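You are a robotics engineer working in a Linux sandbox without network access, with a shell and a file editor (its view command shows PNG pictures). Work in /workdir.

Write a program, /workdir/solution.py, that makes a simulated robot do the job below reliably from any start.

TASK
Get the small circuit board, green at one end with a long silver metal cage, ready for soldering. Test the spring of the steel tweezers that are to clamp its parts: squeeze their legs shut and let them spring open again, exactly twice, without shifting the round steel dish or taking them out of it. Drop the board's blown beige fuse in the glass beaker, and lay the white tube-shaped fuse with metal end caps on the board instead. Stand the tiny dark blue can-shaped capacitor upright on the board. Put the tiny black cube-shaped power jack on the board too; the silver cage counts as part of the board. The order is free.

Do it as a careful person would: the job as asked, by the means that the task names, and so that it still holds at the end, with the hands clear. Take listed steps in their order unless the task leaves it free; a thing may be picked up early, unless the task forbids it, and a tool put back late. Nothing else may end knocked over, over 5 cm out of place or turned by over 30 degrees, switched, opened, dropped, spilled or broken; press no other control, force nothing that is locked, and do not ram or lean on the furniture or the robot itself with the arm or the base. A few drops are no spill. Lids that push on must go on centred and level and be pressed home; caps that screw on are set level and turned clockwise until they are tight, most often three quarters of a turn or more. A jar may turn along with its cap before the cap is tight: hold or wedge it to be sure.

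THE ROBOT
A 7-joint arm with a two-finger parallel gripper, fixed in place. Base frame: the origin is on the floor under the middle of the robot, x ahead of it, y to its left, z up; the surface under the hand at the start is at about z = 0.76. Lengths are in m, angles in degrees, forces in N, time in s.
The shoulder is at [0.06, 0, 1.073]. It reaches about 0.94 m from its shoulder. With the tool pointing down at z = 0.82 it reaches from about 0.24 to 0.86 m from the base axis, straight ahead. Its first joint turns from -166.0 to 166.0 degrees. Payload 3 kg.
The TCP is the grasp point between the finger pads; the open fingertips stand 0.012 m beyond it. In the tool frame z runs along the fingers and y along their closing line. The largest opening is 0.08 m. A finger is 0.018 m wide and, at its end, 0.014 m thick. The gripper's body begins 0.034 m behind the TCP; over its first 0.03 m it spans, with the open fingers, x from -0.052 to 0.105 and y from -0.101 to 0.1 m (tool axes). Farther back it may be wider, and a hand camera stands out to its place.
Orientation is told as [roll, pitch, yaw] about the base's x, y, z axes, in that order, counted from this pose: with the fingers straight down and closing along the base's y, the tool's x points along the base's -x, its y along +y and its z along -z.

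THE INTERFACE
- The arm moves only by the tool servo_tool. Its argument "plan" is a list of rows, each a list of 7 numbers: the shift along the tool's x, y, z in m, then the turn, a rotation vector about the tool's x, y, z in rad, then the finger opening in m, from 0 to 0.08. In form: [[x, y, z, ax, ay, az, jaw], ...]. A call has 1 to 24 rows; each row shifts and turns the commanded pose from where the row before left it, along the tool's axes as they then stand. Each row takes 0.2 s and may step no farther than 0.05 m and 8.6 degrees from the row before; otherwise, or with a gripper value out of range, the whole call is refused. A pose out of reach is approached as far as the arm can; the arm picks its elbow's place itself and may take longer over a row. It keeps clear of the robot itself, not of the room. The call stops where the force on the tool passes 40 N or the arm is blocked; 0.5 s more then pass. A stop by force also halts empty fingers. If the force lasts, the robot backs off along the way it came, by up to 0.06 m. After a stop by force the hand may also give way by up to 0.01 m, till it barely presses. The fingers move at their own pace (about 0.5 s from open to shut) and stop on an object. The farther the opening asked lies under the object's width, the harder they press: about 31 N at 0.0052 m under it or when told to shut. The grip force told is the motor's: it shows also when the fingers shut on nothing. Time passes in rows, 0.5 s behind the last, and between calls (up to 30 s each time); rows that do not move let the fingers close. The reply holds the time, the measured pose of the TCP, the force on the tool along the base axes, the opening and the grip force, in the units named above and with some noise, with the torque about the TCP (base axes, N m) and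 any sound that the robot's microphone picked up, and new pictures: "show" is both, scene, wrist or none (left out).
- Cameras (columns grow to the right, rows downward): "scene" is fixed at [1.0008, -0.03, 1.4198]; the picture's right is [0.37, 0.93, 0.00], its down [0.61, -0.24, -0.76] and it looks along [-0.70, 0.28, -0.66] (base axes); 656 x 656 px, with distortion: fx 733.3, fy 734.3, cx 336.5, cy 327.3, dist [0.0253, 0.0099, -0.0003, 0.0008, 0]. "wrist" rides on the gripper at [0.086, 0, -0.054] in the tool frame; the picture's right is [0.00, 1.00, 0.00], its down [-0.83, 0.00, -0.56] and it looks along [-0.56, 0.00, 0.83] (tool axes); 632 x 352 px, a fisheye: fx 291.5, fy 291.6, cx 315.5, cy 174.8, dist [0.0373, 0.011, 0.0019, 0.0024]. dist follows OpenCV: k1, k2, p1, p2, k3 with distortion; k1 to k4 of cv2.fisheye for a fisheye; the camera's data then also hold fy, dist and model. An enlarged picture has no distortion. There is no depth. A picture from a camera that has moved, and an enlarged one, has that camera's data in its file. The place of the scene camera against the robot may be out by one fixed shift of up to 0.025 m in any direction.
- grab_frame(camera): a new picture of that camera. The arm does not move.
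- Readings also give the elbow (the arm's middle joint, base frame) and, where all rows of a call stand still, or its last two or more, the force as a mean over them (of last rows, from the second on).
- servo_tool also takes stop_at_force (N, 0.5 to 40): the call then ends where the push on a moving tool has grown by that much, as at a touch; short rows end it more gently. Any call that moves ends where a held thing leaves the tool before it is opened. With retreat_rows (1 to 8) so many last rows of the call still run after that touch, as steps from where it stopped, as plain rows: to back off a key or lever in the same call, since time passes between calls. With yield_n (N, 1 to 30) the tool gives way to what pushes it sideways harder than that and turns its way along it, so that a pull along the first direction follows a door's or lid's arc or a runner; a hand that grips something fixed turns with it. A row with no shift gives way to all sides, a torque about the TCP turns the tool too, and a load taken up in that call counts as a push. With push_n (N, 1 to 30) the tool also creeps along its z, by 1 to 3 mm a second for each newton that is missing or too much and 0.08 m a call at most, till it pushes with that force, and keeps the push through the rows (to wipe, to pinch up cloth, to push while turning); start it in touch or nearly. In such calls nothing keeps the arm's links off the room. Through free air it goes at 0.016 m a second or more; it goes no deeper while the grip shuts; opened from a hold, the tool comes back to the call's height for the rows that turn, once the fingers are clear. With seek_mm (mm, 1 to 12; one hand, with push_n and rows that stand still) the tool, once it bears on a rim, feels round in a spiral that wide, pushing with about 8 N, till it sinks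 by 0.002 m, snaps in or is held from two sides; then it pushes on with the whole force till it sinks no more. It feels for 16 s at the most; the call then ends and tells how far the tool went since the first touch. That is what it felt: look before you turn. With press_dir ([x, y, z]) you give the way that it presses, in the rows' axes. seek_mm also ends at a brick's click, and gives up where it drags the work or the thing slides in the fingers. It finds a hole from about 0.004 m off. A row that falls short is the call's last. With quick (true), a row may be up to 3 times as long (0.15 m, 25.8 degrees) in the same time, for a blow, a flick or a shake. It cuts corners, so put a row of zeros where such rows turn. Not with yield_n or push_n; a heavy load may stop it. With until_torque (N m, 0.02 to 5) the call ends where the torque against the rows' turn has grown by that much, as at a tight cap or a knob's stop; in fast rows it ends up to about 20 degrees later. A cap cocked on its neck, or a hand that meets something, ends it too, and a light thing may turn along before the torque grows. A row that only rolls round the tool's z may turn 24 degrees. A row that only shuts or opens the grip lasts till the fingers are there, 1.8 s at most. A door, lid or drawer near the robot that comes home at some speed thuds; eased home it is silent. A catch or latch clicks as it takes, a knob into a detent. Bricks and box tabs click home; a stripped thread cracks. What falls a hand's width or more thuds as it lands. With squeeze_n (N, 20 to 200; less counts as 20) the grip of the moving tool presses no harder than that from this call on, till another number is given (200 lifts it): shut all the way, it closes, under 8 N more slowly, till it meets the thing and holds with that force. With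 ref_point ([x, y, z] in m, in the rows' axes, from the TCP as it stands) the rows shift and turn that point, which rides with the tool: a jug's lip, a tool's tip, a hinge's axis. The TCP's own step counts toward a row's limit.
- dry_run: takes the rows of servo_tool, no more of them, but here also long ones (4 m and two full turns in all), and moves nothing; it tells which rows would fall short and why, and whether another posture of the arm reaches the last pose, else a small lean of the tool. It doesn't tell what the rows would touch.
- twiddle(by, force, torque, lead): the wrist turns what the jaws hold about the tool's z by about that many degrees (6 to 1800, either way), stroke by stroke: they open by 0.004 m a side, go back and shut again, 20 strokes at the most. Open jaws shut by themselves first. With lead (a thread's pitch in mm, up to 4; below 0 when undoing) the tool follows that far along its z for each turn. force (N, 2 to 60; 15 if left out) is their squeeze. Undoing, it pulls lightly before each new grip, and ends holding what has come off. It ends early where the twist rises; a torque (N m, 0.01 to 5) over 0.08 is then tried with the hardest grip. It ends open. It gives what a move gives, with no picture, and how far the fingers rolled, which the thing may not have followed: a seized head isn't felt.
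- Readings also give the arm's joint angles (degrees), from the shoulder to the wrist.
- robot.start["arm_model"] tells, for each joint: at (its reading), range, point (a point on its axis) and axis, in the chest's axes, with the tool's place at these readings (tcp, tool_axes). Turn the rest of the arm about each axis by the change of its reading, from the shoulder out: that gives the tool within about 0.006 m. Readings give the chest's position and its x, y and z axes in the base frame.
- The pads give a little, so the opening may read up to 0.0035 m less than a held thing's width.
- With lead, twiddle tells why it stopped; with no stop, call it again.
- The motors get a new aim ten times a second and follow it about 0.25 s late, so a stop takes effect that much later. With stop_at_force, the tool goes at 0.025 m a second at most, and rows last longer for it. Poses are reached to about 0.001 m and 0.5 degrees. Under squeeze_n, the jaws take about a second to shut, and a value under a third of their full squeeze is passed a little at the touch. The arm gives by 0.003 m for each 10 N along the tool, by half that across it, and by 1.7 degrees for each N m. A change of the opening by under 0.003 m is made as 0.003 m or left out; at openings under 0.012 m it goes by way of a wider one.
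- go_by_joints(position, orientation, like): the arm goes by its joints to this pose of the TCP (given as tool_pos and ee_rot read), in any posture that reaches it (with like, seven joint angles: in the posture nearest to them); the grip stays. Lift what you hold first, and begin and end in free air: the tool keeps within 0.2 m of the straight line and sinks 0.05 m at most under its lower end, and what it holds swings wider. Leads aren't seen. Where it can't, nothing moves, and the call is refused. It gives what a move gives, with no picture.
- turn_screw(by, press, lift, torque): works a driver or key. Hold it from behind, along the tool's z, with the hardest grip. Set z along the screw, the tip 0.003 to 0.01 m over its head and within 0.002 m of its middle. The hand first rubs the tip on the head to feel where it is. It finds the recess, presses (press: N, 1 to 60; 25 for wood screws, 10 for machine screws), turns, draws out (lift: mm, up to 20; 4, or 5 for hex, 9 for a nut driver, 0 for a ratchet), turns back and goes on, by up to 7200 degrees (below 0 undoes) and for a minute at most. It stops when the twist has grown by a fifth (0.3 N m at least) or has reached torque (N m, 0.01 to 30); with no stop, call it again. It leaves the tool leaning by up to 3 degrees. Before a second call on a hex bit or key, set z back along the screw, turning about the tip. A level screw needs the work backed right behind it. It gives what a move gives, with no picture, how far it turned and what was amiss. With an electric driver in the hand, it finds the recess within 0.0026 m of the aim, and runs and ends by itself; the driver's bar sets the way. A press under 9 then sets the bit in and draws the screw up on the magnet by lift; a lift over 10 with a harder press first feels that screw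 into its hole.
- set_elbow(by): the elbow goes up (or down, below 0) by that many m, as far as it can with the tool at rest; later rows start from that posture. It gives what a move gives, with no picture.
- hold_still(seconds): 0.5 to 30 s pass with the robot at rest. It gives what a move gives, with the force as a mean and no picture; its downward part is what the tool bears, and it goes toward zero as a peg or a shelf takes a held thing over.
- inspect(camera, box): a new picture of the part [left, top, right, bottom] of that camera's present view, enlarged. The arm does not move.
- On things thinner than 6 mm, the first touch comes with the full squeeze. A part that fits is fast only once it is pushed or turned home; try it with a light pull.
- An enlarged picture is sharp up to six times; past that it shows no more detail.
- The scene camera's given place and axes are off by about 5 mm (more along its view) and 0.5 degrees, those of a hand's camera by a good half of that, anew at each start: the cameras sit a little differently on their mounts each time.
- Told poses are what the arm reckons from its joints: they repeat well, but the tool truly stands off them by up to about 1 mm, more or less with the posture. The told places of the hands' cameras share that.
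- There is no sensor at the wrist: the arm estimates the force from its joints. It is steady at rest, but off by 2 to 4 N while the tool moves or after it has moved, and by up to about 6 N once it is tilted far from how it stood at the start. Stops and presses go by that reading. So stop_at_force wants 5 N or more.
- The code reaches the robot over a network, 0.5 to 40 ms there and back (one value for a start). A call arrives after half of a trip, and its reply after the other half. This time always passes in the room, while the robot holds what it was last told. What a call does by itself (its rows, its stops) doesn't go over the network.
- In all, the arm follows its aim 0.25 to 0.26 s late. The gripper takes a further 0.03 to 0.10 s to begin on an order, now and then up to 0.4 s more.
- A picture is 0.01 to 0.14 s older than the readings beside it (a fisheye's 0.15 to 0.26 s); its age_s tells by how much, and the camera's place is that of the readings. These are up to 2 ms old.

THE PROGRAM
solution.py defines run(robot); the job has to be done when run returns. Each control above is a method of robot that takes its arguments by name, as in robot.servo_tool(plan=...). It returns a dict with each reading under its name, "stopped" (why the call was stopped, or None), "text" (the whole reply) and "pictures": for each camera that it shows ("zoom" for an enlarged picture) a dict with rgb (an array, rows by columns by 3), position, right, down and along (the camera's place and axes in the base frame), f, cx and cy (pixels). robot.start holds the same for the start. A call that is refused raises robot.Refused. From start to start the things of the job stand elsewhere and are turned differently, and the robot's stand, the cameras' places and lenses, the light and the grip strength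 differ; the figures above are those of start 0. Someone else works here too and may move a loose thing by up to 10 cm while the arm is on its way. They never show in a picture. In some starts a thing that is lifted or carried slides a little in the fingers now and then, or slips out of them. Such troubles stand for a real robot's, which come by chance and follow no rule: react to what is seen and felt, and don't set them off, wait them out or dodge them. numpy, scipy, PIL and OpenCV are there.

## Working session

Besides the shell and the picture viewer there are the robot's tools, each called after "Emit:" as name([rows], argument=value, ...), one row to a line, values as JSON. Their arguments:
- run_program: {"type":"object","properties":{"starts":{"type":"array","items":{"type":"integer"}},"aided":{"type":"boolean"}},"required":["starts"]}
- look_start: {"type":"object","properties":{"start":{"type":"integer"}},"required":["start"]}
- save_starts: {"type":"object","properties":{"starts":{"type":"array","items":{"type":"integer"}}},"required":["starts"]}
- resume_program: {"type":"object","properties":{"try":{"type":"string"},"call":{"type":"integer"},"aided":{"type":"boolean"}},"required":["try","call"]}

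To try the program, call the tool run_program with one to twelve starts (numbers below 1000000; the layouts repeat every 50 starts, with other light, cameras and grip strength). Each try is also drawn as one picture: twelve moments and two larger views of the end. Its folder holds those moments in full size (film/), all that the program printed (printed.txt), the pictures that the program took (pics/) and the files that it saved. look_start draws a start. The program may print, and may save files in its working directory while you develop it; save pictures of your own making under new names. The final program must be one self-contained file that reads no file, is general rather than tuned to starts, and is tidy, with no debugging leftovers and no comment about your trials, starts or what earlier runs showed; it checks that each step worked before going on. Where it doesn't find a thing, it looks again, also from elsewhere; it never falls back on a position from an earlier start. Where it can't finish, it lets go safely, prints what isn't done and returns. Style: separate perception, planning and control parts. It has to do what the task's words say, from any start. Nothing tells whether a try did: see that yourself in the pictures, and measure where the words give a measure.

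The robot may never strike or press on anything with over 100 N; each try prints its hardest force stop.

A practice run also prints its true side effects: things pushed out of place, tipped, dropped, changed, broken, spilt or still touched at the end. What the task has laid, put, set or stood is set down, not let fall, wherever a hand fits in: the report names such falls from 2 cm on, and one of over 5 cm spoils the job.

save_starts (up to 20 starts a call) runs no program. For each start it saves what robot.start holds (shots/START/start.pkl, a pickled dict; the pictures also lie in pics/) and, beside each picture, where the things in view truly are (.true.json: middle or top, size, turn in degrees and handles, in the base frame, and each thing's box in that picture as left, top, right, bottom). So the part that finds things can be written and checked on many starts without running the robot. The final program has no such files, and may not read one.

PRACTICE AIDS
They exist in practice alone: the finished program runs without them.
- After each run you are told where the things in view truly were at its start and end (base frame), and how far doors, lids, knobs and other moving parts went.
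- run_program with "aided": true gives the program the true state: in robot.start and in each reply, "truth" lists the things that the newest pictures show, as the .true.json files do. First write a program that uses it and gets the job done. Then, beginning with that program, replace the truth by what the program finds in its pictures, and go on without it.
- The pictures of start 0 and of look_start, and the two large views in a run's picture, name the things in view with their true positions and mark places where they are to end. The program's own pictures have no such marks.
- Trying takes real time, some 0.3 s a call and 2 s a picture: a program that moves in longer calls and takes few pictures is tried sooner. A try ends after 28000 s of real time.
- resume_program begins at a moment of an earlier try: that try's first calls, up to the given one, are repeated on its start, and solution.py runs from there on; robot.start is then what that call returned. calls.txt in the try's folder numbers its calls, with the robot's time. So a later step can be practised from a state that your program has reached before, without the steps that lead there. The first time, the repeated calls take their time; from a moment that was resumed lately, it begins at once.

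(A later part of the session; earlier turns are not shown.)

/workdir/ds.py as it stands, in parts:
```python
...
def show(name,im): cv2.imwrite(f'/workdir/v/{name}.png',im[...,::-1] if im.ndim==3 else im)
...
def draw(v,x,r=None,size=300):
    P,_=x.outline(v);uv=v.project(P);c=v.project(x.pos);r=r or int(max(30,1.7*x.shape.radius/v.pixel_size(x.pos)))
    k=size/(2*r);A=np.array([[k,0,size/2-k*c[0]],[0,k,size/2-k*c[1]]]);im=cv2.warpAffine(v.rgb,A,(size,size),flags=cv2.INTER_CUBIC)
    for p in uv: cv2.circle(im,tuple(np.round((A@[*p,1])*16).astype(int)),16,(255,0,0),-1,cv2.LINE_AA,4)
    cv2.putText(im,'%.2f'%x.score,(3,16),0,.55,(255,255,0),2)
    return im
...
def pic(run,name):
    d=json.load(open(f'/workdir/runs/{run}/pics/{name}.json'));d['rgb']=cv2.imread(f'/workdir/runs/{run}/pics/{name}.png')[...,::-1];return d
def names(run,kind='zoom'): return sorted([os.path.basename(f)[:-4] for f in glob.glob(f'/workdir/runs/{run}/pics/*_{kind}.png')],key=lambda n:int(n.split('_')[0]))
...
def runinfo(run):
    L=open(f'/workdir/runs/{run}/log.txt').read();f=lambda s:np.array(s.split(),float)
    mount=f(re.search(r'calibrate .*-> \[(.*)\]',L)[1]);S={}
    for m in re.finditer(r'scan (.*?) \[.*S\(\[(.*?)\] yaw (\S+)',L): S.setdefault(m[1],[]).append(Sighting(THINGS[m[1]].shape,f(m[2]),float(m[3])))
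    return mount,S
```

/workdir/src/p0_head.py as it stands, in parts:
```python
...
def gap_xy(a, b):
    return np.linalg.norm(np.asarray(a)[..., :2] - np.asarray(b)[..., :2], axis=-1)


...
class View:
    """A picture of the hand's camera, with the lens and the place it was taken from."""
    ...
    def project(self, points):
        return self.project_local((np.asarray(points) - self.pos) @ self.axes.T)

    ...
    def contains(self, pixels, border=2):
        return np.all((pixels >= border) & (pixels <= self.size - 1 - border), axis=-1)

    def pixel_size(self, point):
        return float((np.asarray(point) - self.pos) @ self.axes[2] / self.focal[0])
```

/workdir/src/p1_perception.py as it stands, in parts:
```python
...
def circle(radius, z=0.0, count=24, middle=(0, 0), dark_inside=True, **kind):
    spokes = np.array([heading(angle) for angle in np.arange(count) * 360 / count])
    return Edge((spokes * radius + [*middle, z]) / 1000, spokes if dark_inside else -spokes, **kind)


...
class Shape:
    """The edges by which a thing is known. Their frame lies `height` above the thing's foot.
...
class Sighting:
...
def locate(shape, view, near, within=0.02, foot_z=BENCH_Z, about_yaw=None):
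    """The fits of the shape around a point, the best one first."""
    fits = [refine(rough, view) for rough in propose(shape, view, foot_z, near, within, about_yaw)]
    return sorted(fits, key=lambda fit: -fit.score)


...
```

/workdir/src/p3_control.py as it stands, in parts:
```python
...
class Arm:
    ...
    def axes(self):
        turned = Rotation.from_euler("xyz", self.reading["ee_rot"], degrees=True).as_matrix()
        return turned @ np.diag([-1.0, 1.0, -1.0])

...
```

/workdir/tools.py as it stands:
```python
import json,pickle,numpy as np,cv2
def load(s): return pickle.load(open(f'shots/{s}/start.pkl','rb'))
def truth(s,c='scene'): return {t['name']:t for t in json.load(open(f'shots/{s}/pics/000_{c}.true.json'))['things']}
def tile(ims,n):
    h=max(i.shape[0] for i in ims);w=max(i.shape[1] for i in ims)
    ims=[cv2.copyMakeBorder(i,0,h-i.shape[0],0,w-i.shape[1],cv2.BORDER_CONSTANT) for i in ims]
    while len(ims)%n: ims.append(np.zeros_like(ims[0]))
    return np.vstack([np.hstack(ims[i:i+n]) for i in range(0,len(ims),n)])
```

View /workdir/runs/014_start67/film.png

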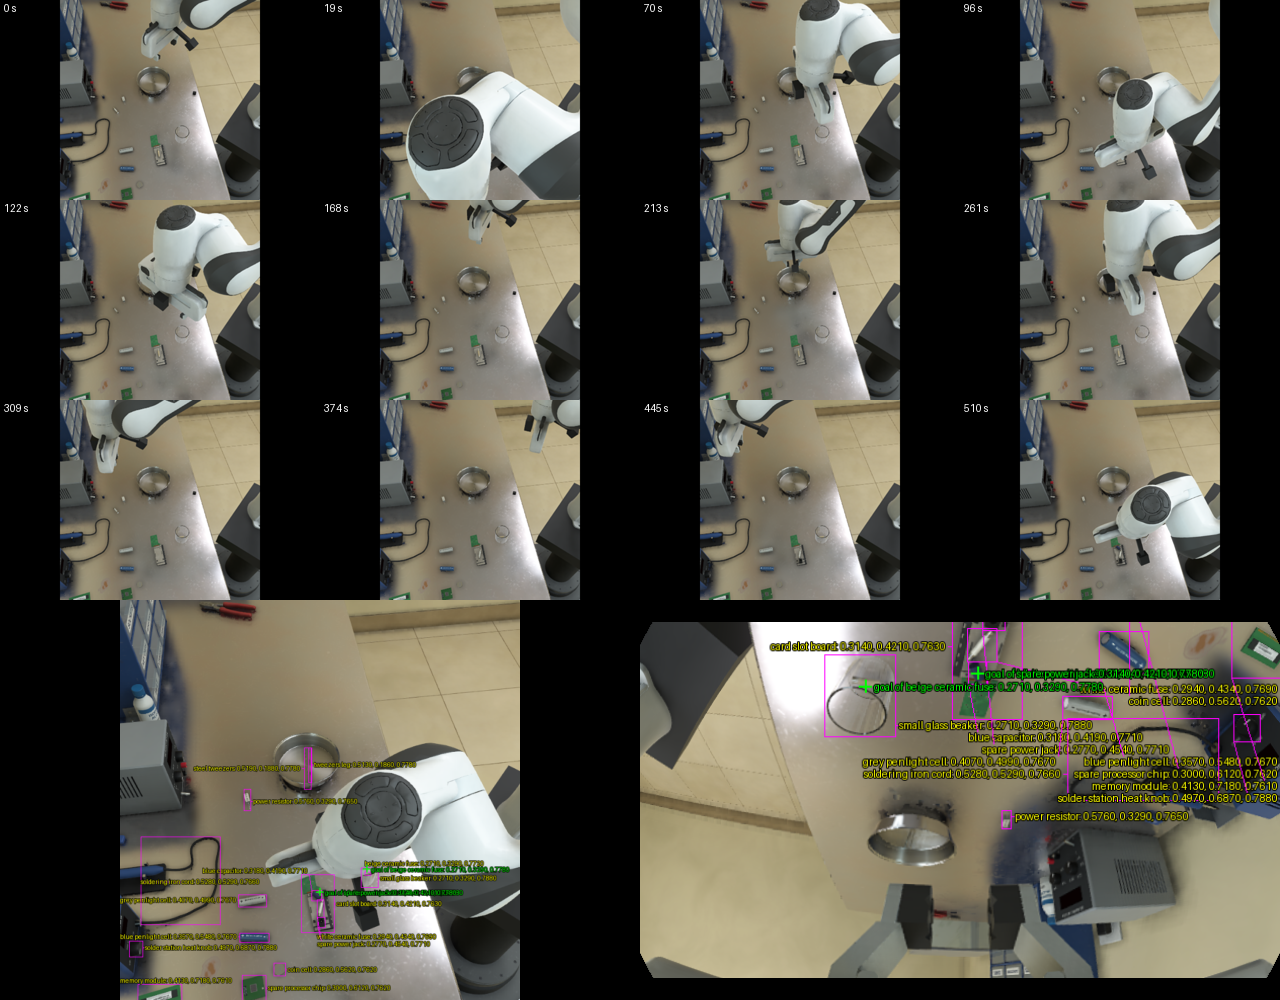

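```bash
cd /workdir && sed -n '62,76p' runs/014_start67/log.txt | cut -c1-250 | grep -v follow; cat > t13.py <<'EOF'
from ds import *
import sys
run=sys.argv[1];c=np.array(eval(sys.argv[2]));shape=eval(sys.argv[3]);mount,S=runinfo(run);ims=[]
for n in names(run):
    v=View(pic(run,n),mount)
    if v.contains(v.project(c),30) and v.pos[2]>1 and (c-v.pos)@v.axes[2]>0 and len(ims)<8:
        L=locate(shape,v,c,.035);L=[x for x in L if gap_xy(x.pos,c)<.005] or [Sighting(shape,c)];x=L[0]
        print(n,v.pos.round(2),round(v.pixel_size(c)*1e3,2),round(x.score,2),round(x.calm,2));ims.append(draw(v,replace(x,shape=Shape(0,0,[circle(24,count=4)])),r=int(.04/v.pixel_size(c)),size=280))
show('a',tile(ims,4))
EOF
python t13.py 014_start62 "[.688,.421,.776]" CAPACITOR
```

```text
196 scan power jack [0.3485 0.1128 0.771 ] 0 -> S([0.3484 0.1129 0.771 ] yaw 117.8 sc 0.99)
196 plan_grasps power jack . -> [M([0.3484 0.1129 0.775 ] yaw 28 lean 0 open 0.0252 cost 0.05 0), M([0.3484 0.1129 0.775 ] yaw 23 lean 0 open 0.0263 cost 0.23 0)]
198 set_jaws 0.0252 -> 0.0251
203 approach power jack . -> M([0.3485 0.1123 0.775 ] yaw 28 lean 0 open 0.0252 cost 0.05 0)
204 lower_onto P([0.3485 0.1123 0.775 ] 28 0) -> 0.0001
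205 servo_tool !! stopped in row 1: the force on the tool passed its limit at 40 N (the readings are from after the stop); the commanded pose is now the measured one [0.3484, 0.1127, 0.7754] 0.0103 []
205 set_jaws 0.0000 -> 0.0103
206 pick_up power jack -> None
206 plan_placings H(power jack [-0.      0.     -0.0154]) . -> [M([0.2765 0.455  0.7814] yaw 135 lean -0 open 0.0210 cost 0.38 ), M([0.2765 0.455  0.7814] yaw -45 lean -0 open 0.0210 cost 0.52 )]
214 approach board . -> M([0.2765 0.455  0.7814] yaw 135 lean -0 open 0.0210 cost 0.38 )
018_zoom [0.41 0.4  1.18] 0.72 0.45 0.47
021_zoom [0.54 0.2  1.17] 0.72 0.27 0.37
273_zoom [0.42 0.4  1.17] 0.71 0.38 0.47
276_zoom [0.54 0.2  1.17] 0.72 0.18 0.34
305_zoom [0.58 0.21 1.13] 0.61 0.22 0.37
307_zoom [0.62 0.04 1.12] 0.79 0.25 0.33
315_zoom [0.6  0.26 1.12] 0.59 0.37 0.4
317_zoom [0.52 0.4  1.12] 0.59 0.5 0.51
```

View /workdir/v/a.png

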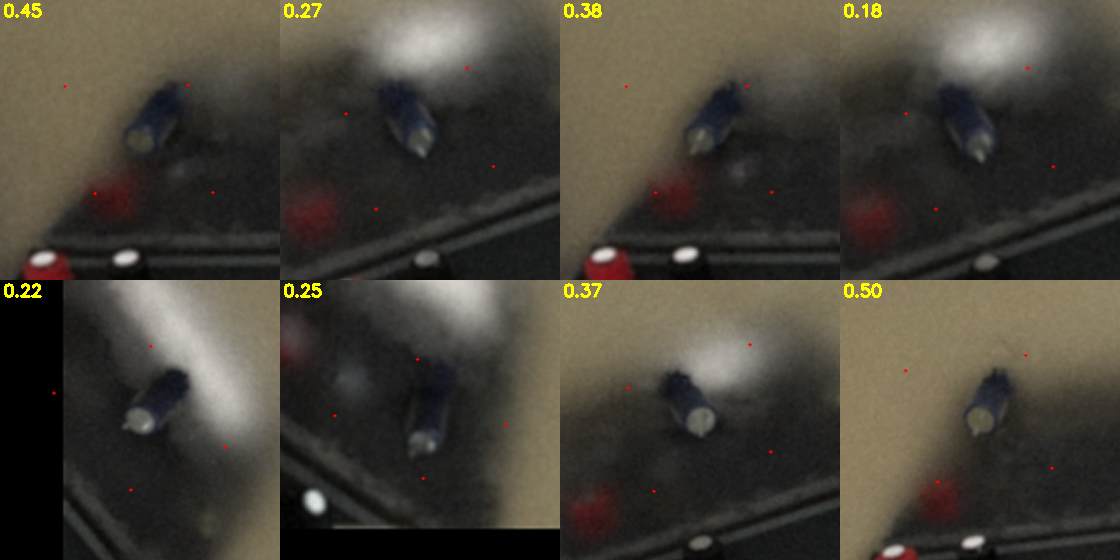

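```bash
cd /workdir; ls; wc -l src/*; cat src/p0_head.py src/p1_perception.py
```

```text
__pycache__
build.sh
cal0.py
cal1.py
collect.py
devlib.py
ds.py
edit.py
mounts.pkl
mounts0.pkl
pics
runs
shortlog.sh
shots
solution.py
src
start0
stats.py
t1.py
t10.py
t11.py
t12.py
t13.py
t2.py
t3.py
t4.py
t5.py
t6.py
t7.py
t8.py
t9.py
tools.py
v
   58 src/dev_tail.py
  131 src/p0_head.py
  424 src/p1_perception.py
  336 src/p2_planning.py
  133 src/p3_control.py
  376 src/p4_job.py
 1458 total
"""Get the card slot board ready for soldering.

Parts of this file: geometry, perception, planning, control, and the job itself.
Lengths are in m, angles in degrees, forces in N.
"""
from dataclasses import dataclass, field, replace
from itertools import product

import cv2
import numpy as np
from scipy import ndimage
from scipy.optimize import least_squares
from scipy.spatial import cKDTree
from scipy.spatial.transform import Rotation

BENCH_Z = 0.76
SHOULDER = np.array([0.06, 0.0, 1.073])
CAMERA_AT = np.array([0.086, 0.0, -0.054])
MAX_OPENING = 0.08


# ----------------------------------------------------------------------------------------------
# Geometry
# ----------------------------------------------------------------------------------------------

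def wrap(angle, period=360.0):
    return (angle + period / 2) % period - period / 2


def heading(angle):
    """The level unit vector that points along this angle."""
    return np.array([np.cos(np.radians(angle)), np.sin(np.radians(angle)), 0.0])


def azimuth(vector):
    return float(np.degrees(np.arctan2(vector[1], vector[0])))


def turn_z(angle):
    return np.column_stack([heading(angle), heading(angle + 90), [0.0, 0.0, 1.0]])


def up(height):
    return np.array([0.0, 0.0, height])


def at_height(point, z):
    return np.array([point[0], point[1], z])


def gap_xy(a, b):
    return np.linalg.norm(np.asarray(a)[..., :2] - np.asarray(b)[..., :2], axis=-1)


@dataclass(frozen=True)
class Pose:
    """A pose of the TCP whose closing line is level.

    The camera looks along yaw; a positive lean points the fingers that way too.
    """
    pos: np.ndarray
    yaw: float
    lean: float = 0.0

    @property
    def axes(self):
        tilt = Rotation.from_euler("y", -self.lean, degrees=True).as_matrix()
        return turn_z(self.yaw) @ tilt @ np.diag([-1.0, 1.0, -1.0])

    def shifted(self, by):
        return replace(self, pos=self.pos + by)

    def raised_to(self, z):
        return replace(self, pos=at_height(self.pos, z))

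    def steps_to(self, goal, step, turn=7.0):
        """The poses on the straight way to goal, without this one."""
        swing = np.hypot(goal.yaw - self.yaw, goal.lean - self.lean)
        count = int(np.ceil(max(np.linalg.norm(goal.pos - self.pos) / step, swing / turn, 1e-6)))
        return [Pose(self.pos + t * (goal.pos - self.pos), self.yaw + t * (goal.yaw - self.yaw),
                     self.lean + t * (goal.lean - self.lean))
                for t in np.arange(1, count + 1) / count]


class View:
    """A picture of the hand's camera, with the lens and the place it was taken from."""

    def __init__(self, picture, mount=np.zeros(6)):
        self.picture = picture
        self.rgb = np.ascontiguousarray(picture["rgb"], dtype=np.uint8)
        told = np.array([picture["right"], picture["down"], picture["along"]], float)
        self.axes = Rotation.from_rotvec(mount[3:]).as_matrix().T @ told
        self.pos = np.asarray(picture["position"], float) + mount[:3] @ told
        self.focal = np.array([picture["f"], picture.get("fy", picture["f"])], float)
        self.centre = np.array([picture["cx"], picture["cy"]], float)
        self.fisheye = picture["dist"][:4] if picture.get("model") == "fisheye" else None
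        self.size = np.array(self.rgb.shape[1::-1])

    def remounted(self, mount):
        return View(self.picture, mount)

    def project(self, points):
        return self.project_local((np.asarray(points) - self.pos) @ self.axes.T)

    def project_local(self, local):
        flat = local[..., :2] / np.maximum(local[..., 2:], 1e-3)
        if self.fisheye is not None:
            radius = np.maximum(np.linalg.norm(flat, axis=-1, keepdims=True), 1e-9)
            flat = flat * self._bend(np.arctan(radius)) / radius
        return flat * self.focal + self.centre

    def _bend(self, angle):
        return angle * np.polyval([*self.fisheye[::-1], 1.0], angle ** 2)

    def rays(self, pixels):
        flat = (np.asarray(pixels, float) - self.centre) / self.focal
        if self.fisheye is not None:
            radius = np.maximum(np.linalg.norm(flat, axis=-1, keepdims=True), 1e-9)
            angles = np.linspace(0.0, 1.45, 600)
            flat = flat * np.tan(np.interp(radius, self._bend(angles), angles)) / radius
        return np.concatenate([flat, np.ones_like(flat[..., :1])], axis=-1) @ self.axes

    def on_plane(self, pixels, z):
        rays = self.rays(pixels)
        return self.pos + rays * ((z - self.pos[2]) / np.minimum(rays[..., 2], -1e-3))[..., None]

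    def contains(self, pixels, border=2):
        return np.all((pixels >= border) & (pixels <= self.size - 1 - border), axis=-1)

    def pixel_size(self, point):
        return float((np.asarray(point) - self.pos) @ self.axes[2] / self.focal[0])


# ----------------------------------------------------------------------------------------------
# Perception: what the things look like
# ----------------------------------------------------------------------------------------------

@dataclass(frozen=True)
class Edge:
    """Points along an edge of a thing, in its own frame, with their level normals.

    A signed edge is brighter on the side of its normals. An edge with a bulge is the outline of
    a lying cylinder of that radius, which looks wider at a slant.
    """
    points: np.ndarray
    normals: np.ndarray
    signed: bool = True
    bulge: float = 0.0


def line(start, end, z=0.0, pitch=1.5, **kind):
    """A straight edge, given in mm. Its normal points to the right of its way."""
    start, way = np.array([*start, z], float), np.array([*np.subtract(end, start), 0.0])
    count = max(1, round(np.linalg.norm(way) / pitch))
    normal = np.array([way[1], -way[0], 0.0]) / np.linalg.norm(way)
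    points = start + way * (np.arange(count)[:, None] + 0.5) / count
    return Edge(points / 1000, np.tile(normal, (count, 1)), **kind)


def circle(radius, z=0.0, count=24, middle=(0, 0), dark_inside=True, **kind):
    spokes = np.array([heading(angle) for angle in np.arange(count) * 360 / count])
    return Edge((spokes * radius + [*middle, z]) / 1000, spokes if dark_inside else -spokes, **kind)


def joined(*edges):
    return replace(edges[0], points=np.vstack([edge.points for edge in edges]),
                   normals=np.vstack([edge.normals for edge in edges]))


def dark_patch(left, bottom, right, top, **kind):
    corners = [(left, bottom), (right, bottom), (right, top), (left, top)]
    return joined(*(line(corners[i - 1], corners[i], **kind) for i in range(4)))


class Shape:
    """The edges by which a thing is known. Their frame lies `height` above the thing's foot.

    The shape looks the same after a turn by `period`; 0 stands for a round one. Along each of
    the `plain` lines its colour does not change. It is searched for in steps of `cell`.
    """

    def __init__(self, height, period, edges, plain=(), cell=0.0005):
        self.height, self.period, self.plain, self.cell = height, period, plain, cell
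        counts = [len(edge.points) for edge in edges]
        self.points = np.vstack([edge.points for edge in edges])
        self.normals = np.vstack([edge.normals for edge in edges])
        self.signed = np.repeat([edge.signed for edge in edges], counts)
        self.bulge = np.repeat([edge.bulge for edge in edges], counts)
        self.edge_of = np.repeat(np.arange(len(edges)), counts)
        self.radius = float(np.linalg.norm(self.points[:, :2], axis=1).max())

    def rate(self, support):
        """One figure from 0 to 1 that is high only where every edge has support."""
        means = np.bincount(self.edge_of, support) / np.bincount(self.edge_of)
        return float(np.exp(np.mean(np.log(means + 0.1))) - 0.1)


@dataclass(frozen=True)
class Sighting:
    shape: Shape
    pos: np.ndarray
    yaw: float = 0.0
    score: float = 0.0
    calm: float = 1.0

    @property
    def foot_z(self):
        return self.pos[2] - self.shape.height

    def point(self, x, y=0.0, z=0.0):
        return self.pos + turn_z(self.yaw) @ [x, y, z]

    def outline(self, view):
        """The shape's points and normals in the base frame, as that view sees them."""
        turn = turn_z(self.yaw)
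        points, normals = self.pos + self.shape.points @ turn.T, self.shape.normals @ turn.T
        rays = points - view.pos
        slant = np.sum(rays * normals, axis=1) / rays[:, 2]
        return points + normals * (self.shape.bulge * (np.hypot(1, slant) - 1))[:, None], normals


FUSE_LENGTH, FUSE_WIDTH = 0.032, 0.00635

BOARD = Shape(0.006, 360, [
    joined(dark_patch(-47.3, 7.2, -42.3, 11.3, pitch=2), dark_patch(-44.4, -15.6, -39.4, -11.5, pitch=2)),
    joined(line((-15.8, 13.8), (-27.9, 13.4), pitch=3), line((-27.9, 12.0), (-15.8, 12.4), pitch=3),
           line((-9.8, -10.3), (-21.8, -10.7), pitch=3), line((-21.8, -12.1), (-9.8, -11.7), pitch=3)),
    joined(line((-55.7, 10.0), (-52.7, -17.0), pitch=4), line((-51.0, -17.0), (-53.9, 10.0), pitch=4)),
    joined(line((3.7, 15.0), (7.5, -13.0), pitch=4), line((9.0, -13.0), (5.2, 15.0), pitch=4)),
    line((7.0, -13.6), (-50.5, -17.2), pitch=4),
], cell=0.001)
CAGE_GREY = [line((-38, 8), (0, 9)), line((-36, -14), (4, -11.5))]
FUSE = Shape(FUSE_WIDTH / 2, 180, [
    joined(*(line((x, -r), (end, -r), pitch=2, signed=False, bulge=0.003)
             for x, end, r in ((-16, -10, 3.1), (-10, 10, 2.7), (10, 16, 3.1)))),
    joined(*(line((x, r), (end, r), pitch=2, signed=False, bulge=0.003)
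             for x, end, r in ((16, 10, 3.1), (10, -10, 2.7), (-10, -16, 3.1)))),
    joined(*(line((x, -2), (x, 2), z=2.9, pitch=1, signed=False) for x in (-10, 10))),
    joined(*(line((x, -2), (x, 2), z=2.9, pitch=1, signed=False) for x in (-16, 16))),
], plain=[line((-8, y), (8, y), z=2.4, pitch=0.7) for y in (-1.3, 0, 1.3)])
JACK = Shape(0.011, 180, [dark_patch(-5.4, -6.9, 5.4, 6.9), circle(1.0, z=-0.6, count=8, dark_inside=False)],
             plain=[dark_patch(-4.1, -5.2, 4.1, 5.2)])
CAPACITOR = Shape(0.016, 0, [circle(4.9, z=-0.6), circle(3.8, dark_inside=False)])
BEAKER = Shape(0.055, 0, [circle(25.5, count=48), circle(24.1, count=48, dark_inside=False)])
FINGERTIPS_OPENING = 0.03
FINGERTIPS = Shape(0.0, 360, [
    joined(line((-5, 21), (-5, 16), pitch=0.7), line((-5, -16), (-5, -21), pitch=0.7)),
    joined(line((-4.5, 15.2), (-1.5, 15.1), pitch=0.5), line((-1.5, -15.1), (-4.5, -15.2), pitch=0.5)),
])
DISH = Shape(0.042, 0, [circle(74.0, count=90, signed=False)], cell=0.0013)
# The frame of the tweezers lies where their legs meet when shut, with x toward their tips.
TWEEZERS = Shape(0.006, 360, [
    joined(line((-50, 1.2), (46, 1.2), pitch=4, signed=False), line((-50, -0.7), (46, 0.65), pitch=4, signed=False)),
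    joined(line((-50, -2.4), (46, -9.35), pitch=4, signed=False), line((-50, -3.6), (46, -10.0), pitch=4, signed=False)),
], cell=0.0003)


# ----------------------------------------------------------------------------------------------
# Perception: finding shapes in pictures
# ----------------------------------------------------------------------------------------------

def sample(image, pixels):
    pixels = np.asarray(pixels, np.float32)
    flat = pixels.reshape(len(pixels), -1, 2)
    values = cv2.remap(image, flat[..., 0], flat[..., 1], cv2.INTER_LINEAR, borderMode=cv2.BORDER_REPLICATE)
    return values.reshape(pixels.shape[:-1] + image.shape[2:])


def saturate(contrast, knee=0.012):
    return contrast ** 2 / (contrast ** 2 + knee ** 2)


class Grid:
    """Square cells on a level plane; columns run along x and rows along y."""

    def __init__(self, low, high, cell):
        self.low, self.cell = np.asarray(low, float)[:2], cell
        self.shape = tuple(np.ceil((np.asarray(high)[:2] - self.low) / cell).astype(int)[::-1])

    def place(self, rows, columns, z):
        x, y = self.low[0] + columns * self.cell, self.low[1] + rows * self.cell
        return np.stack(np.broadcast_arrays(x, y, z), axis=-1)

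    def rectify(self, view, z):
        """The picture as it would lie on the plane at z, and which cells it covers."""
        places = self.place(*np.indices(self.shape), z)
        blur = max(0.4 * self.cell / abs(view.pixel_size(places.mean(axis=(0, 1)))), 0.3)
        pixels = view.project(places)
        return sample(cv2.GaussianBlur(view.rgb.astype(np.float32), (0, 0), blur), pixels), view.contains(pixels, 3)


def edge_maps(image, covered, directions=16):
    """For each direction, how clearly the picture brightens that way at or beside each cell."""
    smooth = cv2.GaussianBlur(image, (0, 0), 0.8)
    level = cv2.GaussianBlur(image, (0, 0), 2.0) + 15
    slope_x = cv2.Sobel(smooth, -1, 1, 0, scale=1 / 8) / level
    slope_y = cv2.Sobel(smooth, -1, 0, 1, scale=1 / 8) / level
    channel = np.argmax(slope_x ** 2 + slope_y ** 2, axis=2)[..., None]
    slope_x, slope_y = (np.take_along_axis(s, channel, 2)[..., 0] for s in (slope_x, slope_y))
    steepness = np.hypot(slope_x, slope_y) + 1e-6
    crest = saturate(cv2.morphologyEx(steepness, cv2.MORPH_TOPHAT, np.ones((7, 7)))) * covered
    maps = []
    for angle in np.arange(directions) * 360 / directions:
        way = heading(angle).astype(np.float32)
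        along = np.maximum((slope_x * way[0] + slope_y * way[1]) / steepness, 0)
        maps.append(cv2.dilate(crest * np.square(np.square(along)), np.ones((2, 2))))
    return np.array(maps)


def calm_around(edges, inner, outer):
    """For each cell, how free of edges the ring between these two radii is, from 0 to 1."""
    distance = np.hypot(*np.mgrid[-int(outer):int(outer) + 1, -int(outer):int(outer) + 1])
    ring = ((distance >= inner) & (distance <= outer)).astype(np.float32)
    return np.exp(-2 * cv2.filter2D(np.square(edges.max(axis=0)), -1, ring / ring.sum()))


def propose(shape, view, foot_z, near, within, about_yaw):
    """The places where the shape's edges match the picture best, roughly; at any yaw unless one is given."""
    count = 50 if within > 0.03 else 24 if within > 0.012 else 8
    z = foot_z + shape.height
    low, high = near - within, near + within
    cell = max(view.pixel_size(near), shape.cell)
    margin = int((shape.radius + 0.01) / cell) + 1
    grid = Grid(low - margin * cell, high + margin * cell, cell)
    maps = {}
    for level in np.unique(shape.points[:, 2]):
        signed = edge_maps(*grid.rectify(view, z + level))
        maps[level] = (np.maximum(signed, np.roll(signed, len(signed) // 2, axis=0)), signed)
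    rows, columns = (size - 2 * margin for size in grid.shape)
    best, best_yaw = np.zeros((2, rows, columns), np.float32)
    turns = int(np.radians(shape.period) * shape.radius / (2.5 * cell)) + 1
    yaws = np.arange(turns) * shape.period / turns
    if about_yaw is not None and shape.period:
        yaws = about_yaw + yaws[abs(wrap(yaws, shape.period)) < 10]
    for yaw in yaws:
        offsets = (shape.points + 0.1 * shape.bulge[:, None] * shape.normals) @ turn_z(yaw).T
        offsets = np.ceil(offsets[:, :2] / cell).astype(int) + margin
        ways = np.round((np.degrees(np.arctan2(*shape.normals.T[1::-1])) + yaw) / 22.5).astype(int) % 16
        total = np.ones((rows, columns), np.float32)
        for edge in np.unique(shape.edge_of):
            members = np.flatnonzero(shape.edge_of == edge)
            support = np.zeros((rows, columns), np.float32)
            for i in members:
                column, row = offsets[i]
                support += maps[shape.points[i, 2]][int(shape.signed[i])][
                    ways[i], row:row + rows, column:column + columns]
            total *= support / len(members) + 0.1
        best_yaw[total > best] = yaw
        best = np.maximum(best, total)
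    best = best ** (1 / (shape.edge_of[-1] + 1)) - 0.1
    calm = calm_around(maps[0.0][1], (shape.radius + 0.003) / cell, margin)[margin:-margin, margin:-margin]
    merit = best * calm if within > 0.03 else best
    peaks = np.argwhere((merit == ndimage.maximum_filter(merit, 5)) & (best > 0.15))
    peaks = sorted(map(tuple, peaks), key=lambda peak: -merit[peak])[:count]
    return [Sighting(shape, grid.place(*np.add(peak, margin), z), float(best_yaw[peak]), calm=float(calm[peak]))
            for peak in peaks]


def trace_edges(sighting, view, reach):
    """Looks across each point of the outline for the nearest clear edge.

    Gives the outline's normals, the edges' offsets along them and how clear the edges are.
    """
    points, normals = sighting.outline(view)
    step = max(view.pixel_size(sighting.pos), 0.00025) / 2
    across = np.arange(-int(reach / step) - 8, int(reach / step) + 9) * step
    tangents = np.cross(normals, up(1))
    probes = (points[:, None, None] + across[:, None, None] * normals[:, None, None]
              + np.array([-2, 0, 2])[:, None] * step * tangents[:, None, None])
    strips = sample(view.rgb.astype(np.float32), view.project(probes))
    profile = strips.mean(axis=2)
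    level = ndimage.gaussian_filter1d(profile, 5, axis=1) + 15
    slope = 2 * ndimage.gaussian_filter1d(profile, 1.6, axis=1, order=1) / level
    slope = np.take_along_axis(slope, np.argmax(abs(slope), axis=2)[..., None], 2)[..., 0]
    slope = np.where(sighting.shape.signed[:, None], np.maximum(slope, 0), abs(slope))
    sideways = abs(ndimage.gaussian_filter1d(strips[:, :, 2] - strips[:, :, 0], 1.6, axis=1) / level).max(axis=2)
    crest = ndimage.white_tophat(slope, (1, 15)) * slope / np.hypot(slope, sideways + 1e-9)
    is_peak = (slope >= np.roll(slope, 1, axis=1)) & (slope > np.roll(slope, -1, axis=1)) & (abs(across) <= reach)
    merit = is_peak * saturate(crest, 0.05) * np.exp(-(across / reach) ** 2)
    index, every = np.clip(merit.argmax(axis=1), 1, len(across) - 2), np.arange(len(points))
    before, peak, after = (slope[every, index + k] for k in (-1, 0, 1))
    between = np.clip((after - before) / (2 * (2 * peak - before - after) + 1e-9), -0.5, 0.5)
    clarity = saturate(crest[every, index]) * is_peak[every, index] * view.contains(view.project(points), 4)
    return normals, across[index] + step * between, clarity


def colours_along(edge, sighting, view):
    pixels = view.project(sighting.pos + edge.points @ turn_z(sighting.yaw).T)
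    return sample(view.rgb, pixels[:, None])[:, 0].astype(float)


def plainness(sighting, view):
    rows = [colours_along(edge, sighting, view).mean(axis=1) for edge in sighting.shape.plain]
    unrest = np.mean([row.std() / (row.mean() + 40) for row in rows] or 0.0)
    return float(1 - 0.7 * saturate(unrest ** 2, 0.07 ** 2))


def refine(sighting, view):
    """Fits the outline to the edges in the view, and rates the fit."""
    radius = sighting.shape.radius
    for reach in (0.002, 0.0012, 0.0008):
        normals, offsets, clarity = trace_edges(sighting, view, reach)
        levers = np.cross(sighting.shape.points, sighting.shape.normals)[:, 2] / radius
        effect, change = np.column_stack([normals[:, :2], levers]), np.zeros(3)
        for _ in range(5):
            weighted = effect.T * clarity / (1 + ((offsets - effect @ change) / (reach / 3)) ** 2)
            change = np.linalg.solve(weighted @ effect + 0.1 * np.eye(3), weighted @ offsets)
        sighting = replace(sighting, pos=sighting.pos + at_height(change, 0.0),
                           yaw=sighting.yaw + np.degrees(change[2] / radius))
    slack = 0.0003 + 0.5 * view.pixel_size(sighting.pos) + 0.004 * radius
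    _, offsets, clarity = trace_edges(sighting, view, 2 * slack)
    score = sighting.shape.rate(clarity * np.exp(-(offsets / slack) ** 4))
    return replace(sighting, score=score * plainness(sighting, view))


def locate(shape, view, near, within=0.02, foot_z=BENCH_Z, about_yaw=None):
    """The fits of the shape around a point, the best one first."""
    fits = [refine(rough, view) for rough in propose(shape, view, foot_z, near, within, about_yaw)]
    return sorted(fits, key=lambda fit: -fit.score)


def locate_anywhere(shape, view):
    corners = view.on_plane((view.size - 1) * [[0, 0], [0, 1], [1, 0], [1, 1]], BENCH_Z + shape.height)
    low, high = corners.min(axis=0), corners.max(axis=0)
    return locate(shape, view, (low + high) / 2, min(np.max(high - low) / 2, 0.3))


def follow(sighting, view, within=0.008):
    """The thing as a new view shows it, if it is still about where it was."""
    shape = sighting.shape
    fits = [refine(sighting, view), *locate(shape, view, sighting.pos, within, sighting.foot_z, sighting.yaw)]
    fit = max(fits, key=lambda fit: fit.score)
    return replace(fit, yaw=sighting.yaw + (wrap(fit.yaw - sighting.yaw, shape.period) if shape.period else 0.0))


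def confirm(sighting, views):
    """Follows a sighting through several views; only a thing at the supposed height passes."""
    fits = [follow(sighting, view) for view in views]
    middle = np.median([fit.pos for fit in fits], axis=0)
    weights = np.array([fit.score * (gap_xy(fit.pos, middle) < 0.002 + 0.02 * fit.shape.radius) for fit in fits])
    if weights.max() <= 0:
        return replace(sighting, score=0.0)
    return replace(sighting, pos=np.average([fit.pos for fit in fits], axis=0, weights=weights ** 4),
                   yaw=np.average([fit.yaw for fit in fits], weights=weights ** 4),
                   score=float(np.sort(weights)[-3:].mean()))


def warmth(edges, sighting, view):
    """How much redder than blue the thing is along these lines."""
    red, _, blue = np.median(np.vstack([colours_along(edge, sighting, view) for edge in edges]), axis=0) + 1
    return float(np.log(red / blue))


def calibrate(board, views, finger_views):
    """How the camera truly sits on the hand, from views of the board and of the fingertips.

    Each view of the fingertips comes with their true place. Gives None if the views do not agree.
    """
    units = np.array([0.001] * 3 + [0.002] * 3)
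    mount = np.zeros(6)
    for with_fingers in (False, False, True):
        board_marks, finger_marks = [], []
        for view in (view.remounted(mount) for view in views):
            fit = follow(board, view, 0.02)
            if fit.score > 0.45:
                board_marks.append((view, view.project(fit.outline(view)[0][::8])))
        if len(board_marks) < 3:
            return None
        for tips, view in finger_views if with_fingers else ():
            view = view.remounted(mount)
            fit = follow(tips, view, 0.012)
            if fit.score > 0.6:
                finger_marks += [(view, view.project(fit.pos), tips.pos)] * 5

        def errors(x):
            trial, placed = x[:6] * units, replace(board, pos=board.pos + x[6:9] / 1000, yaw=board.yaw + x[9])
            misses = [view.remounted(trial).on_plane(pixels, placed.pos[2]) - placed.outline(view)[0][::8]
                      for view, pixels in board_marks]
            misses += [view.remounted(trial).on_plane(pixel, pos[2]) - pos for view, pixel, pos in finger_marks]
            return np.r_[1000 * np.vstack(misses)[:, :2].ravel(), 0.1 * x[:6], x[8]]

        solution = least_squares(errors, np.r_[mount / units, np.zeros(4)], loss="cauchy")
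        mount = solution.x[:6] * units
    return mount if np.median(abs(solution.fun)) < 0.7 else None


# ----------------------------------------------------------------------------------------------
# Perception: what stands in the way
# ----------------------------------------------------------------------------------------------

def relief(views, middle, half_width, cell, top_z):
    """Points on the things that stand on the bench, from views taken side by side at one height.

    Rectified onto a level plane, such views differ by a shift that tells a point's height.
    """
    grid = Grid(middle - half_width, middle + half_width, cell)
    eye, plane_z = views[0].pos, middle[2]

    def window(image):
        return cv2.blur(image, (9, 9))

    layers = []
    for view in views:
        image, covered = grid.rectify(view, plane_z)
        grey = cv2.GaussianBlur(np.log(image.mean(axis=2) + 15), (0, 0), 0.8)
        detail = (grey - cv2.GaussianBlur(grey, (0, 0), 3.0)) * cv2.erode(covered.astype(np.uint8), np.ones((7, 7)))
        layers.append((grey, detail))
    grey, detail = layers[0]
    rows, columns = np.nonzero(cv2.Canny(*(np.int16(1000 * cv2.Sobel(grey, -1, *way)) for way in ((1, 0), (0, 1))),
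                                         100, 200, L2gradient=True))
    if not len(rows):
        return np.empty((0, 3))
    power = window(detail ** 2)[rows, columns]
    baselines = [(view.pos - eye)[:2] / cell for view in views[1:]]
    scales = np.arange(0, (eye[2] - plane_z) / (eye[2] - top_z), 0.5 / np.linalg.norm(baselines, axis=1).max())
    match = np.ones((len(scales), len(rows)), np.float32)
    for i, scale in enumerate(scales):
        for baseline, (_, other) in zip(baselines, layers[1:]):
            shift = np.column_stack([np.eye(2), baseline * (scale - 1)])
            other = cv2.warpAffine(other, shift, grid.shape[::-1])
            alike = 2 * window(detail * other)[rows, columns] / (power + window(other ** 2)[rows, columns] + 1e-4)
            match[i] = np.minimum(match[i], alike)
    best = match.argmax(axis=0)
    rival = np.where(abs(np.arange(len(scales))[:, None] - best) > 8, match, -1).max(axis=0)
    sure = (match.max(axis=0) > 0.7) & (match.max(axis=0) > rival + 0.15) & (best > 0) & (best < len(scales) - 1)
    points = eye + (grid.place(rows, columns, plane_z) - eye)[sure] / scales[best[sure], None]
    points = points[points[:, 2] > BENCH_Z + 4 * cell + 0.002]
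    return points[cKDTree(points).query_ball_point(points, 7 * cell, return_length=True) >= 5]


def thinned(points, cell):
    """The highest point over each cell of the bench."""
    points = points[np.argsort(-points[:, 2])]
    return points[np.unique(np.floor(points[:, :2] / cell), axis=0, return_index=True)[1]]


def hidden_behind(points, eye):
    """Points that fill the unseen space behind the tall faces, since plain sides give no points."""
    tall = thinned(points[points[:, 2] > BENCH_Z + 0.07], 0.008)
    filling = [np.empty((0, 3))]
    for point in tall:
        face = tall[gap_xy(tall, point) < 0.05, :2]
        if len(face) > 5:
            inward = at_height(np.linalg.eigh(np.cov(face.T))[1][:, 0], 0.0)
            inward *= np.sign(inward @ (point - eye))
            filling.append(point + np.arange(0.01, 0.13, 0.01)[:, None] * inward)
    return thinned(np.vstack(filling), 0.008)


def obstacles_around(target, close_ups, frames):
    """The tops of the things near a point: fine from the close-ups, wide from the whole frames."""
    fine = relief(close_ups, at_height(target, BENCH_Z + 0.02), 0.13, 0.0005, BENCH_Z + 0.16)
    wide = relief(frames, at_height(target, BENCH_Z + 0.09), 0.3, 0.0011, BENCH_Z + 0.28)
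    wide = wide[wide[:, 2] > BENCH_Z + np.where(gap_xy(wide, target) < 0.06, 0.03, 0.01)]
    return thinned(np.vstack([fine, wide, hidden_behind(wide, frames[0].pos)]), 0.003)
```

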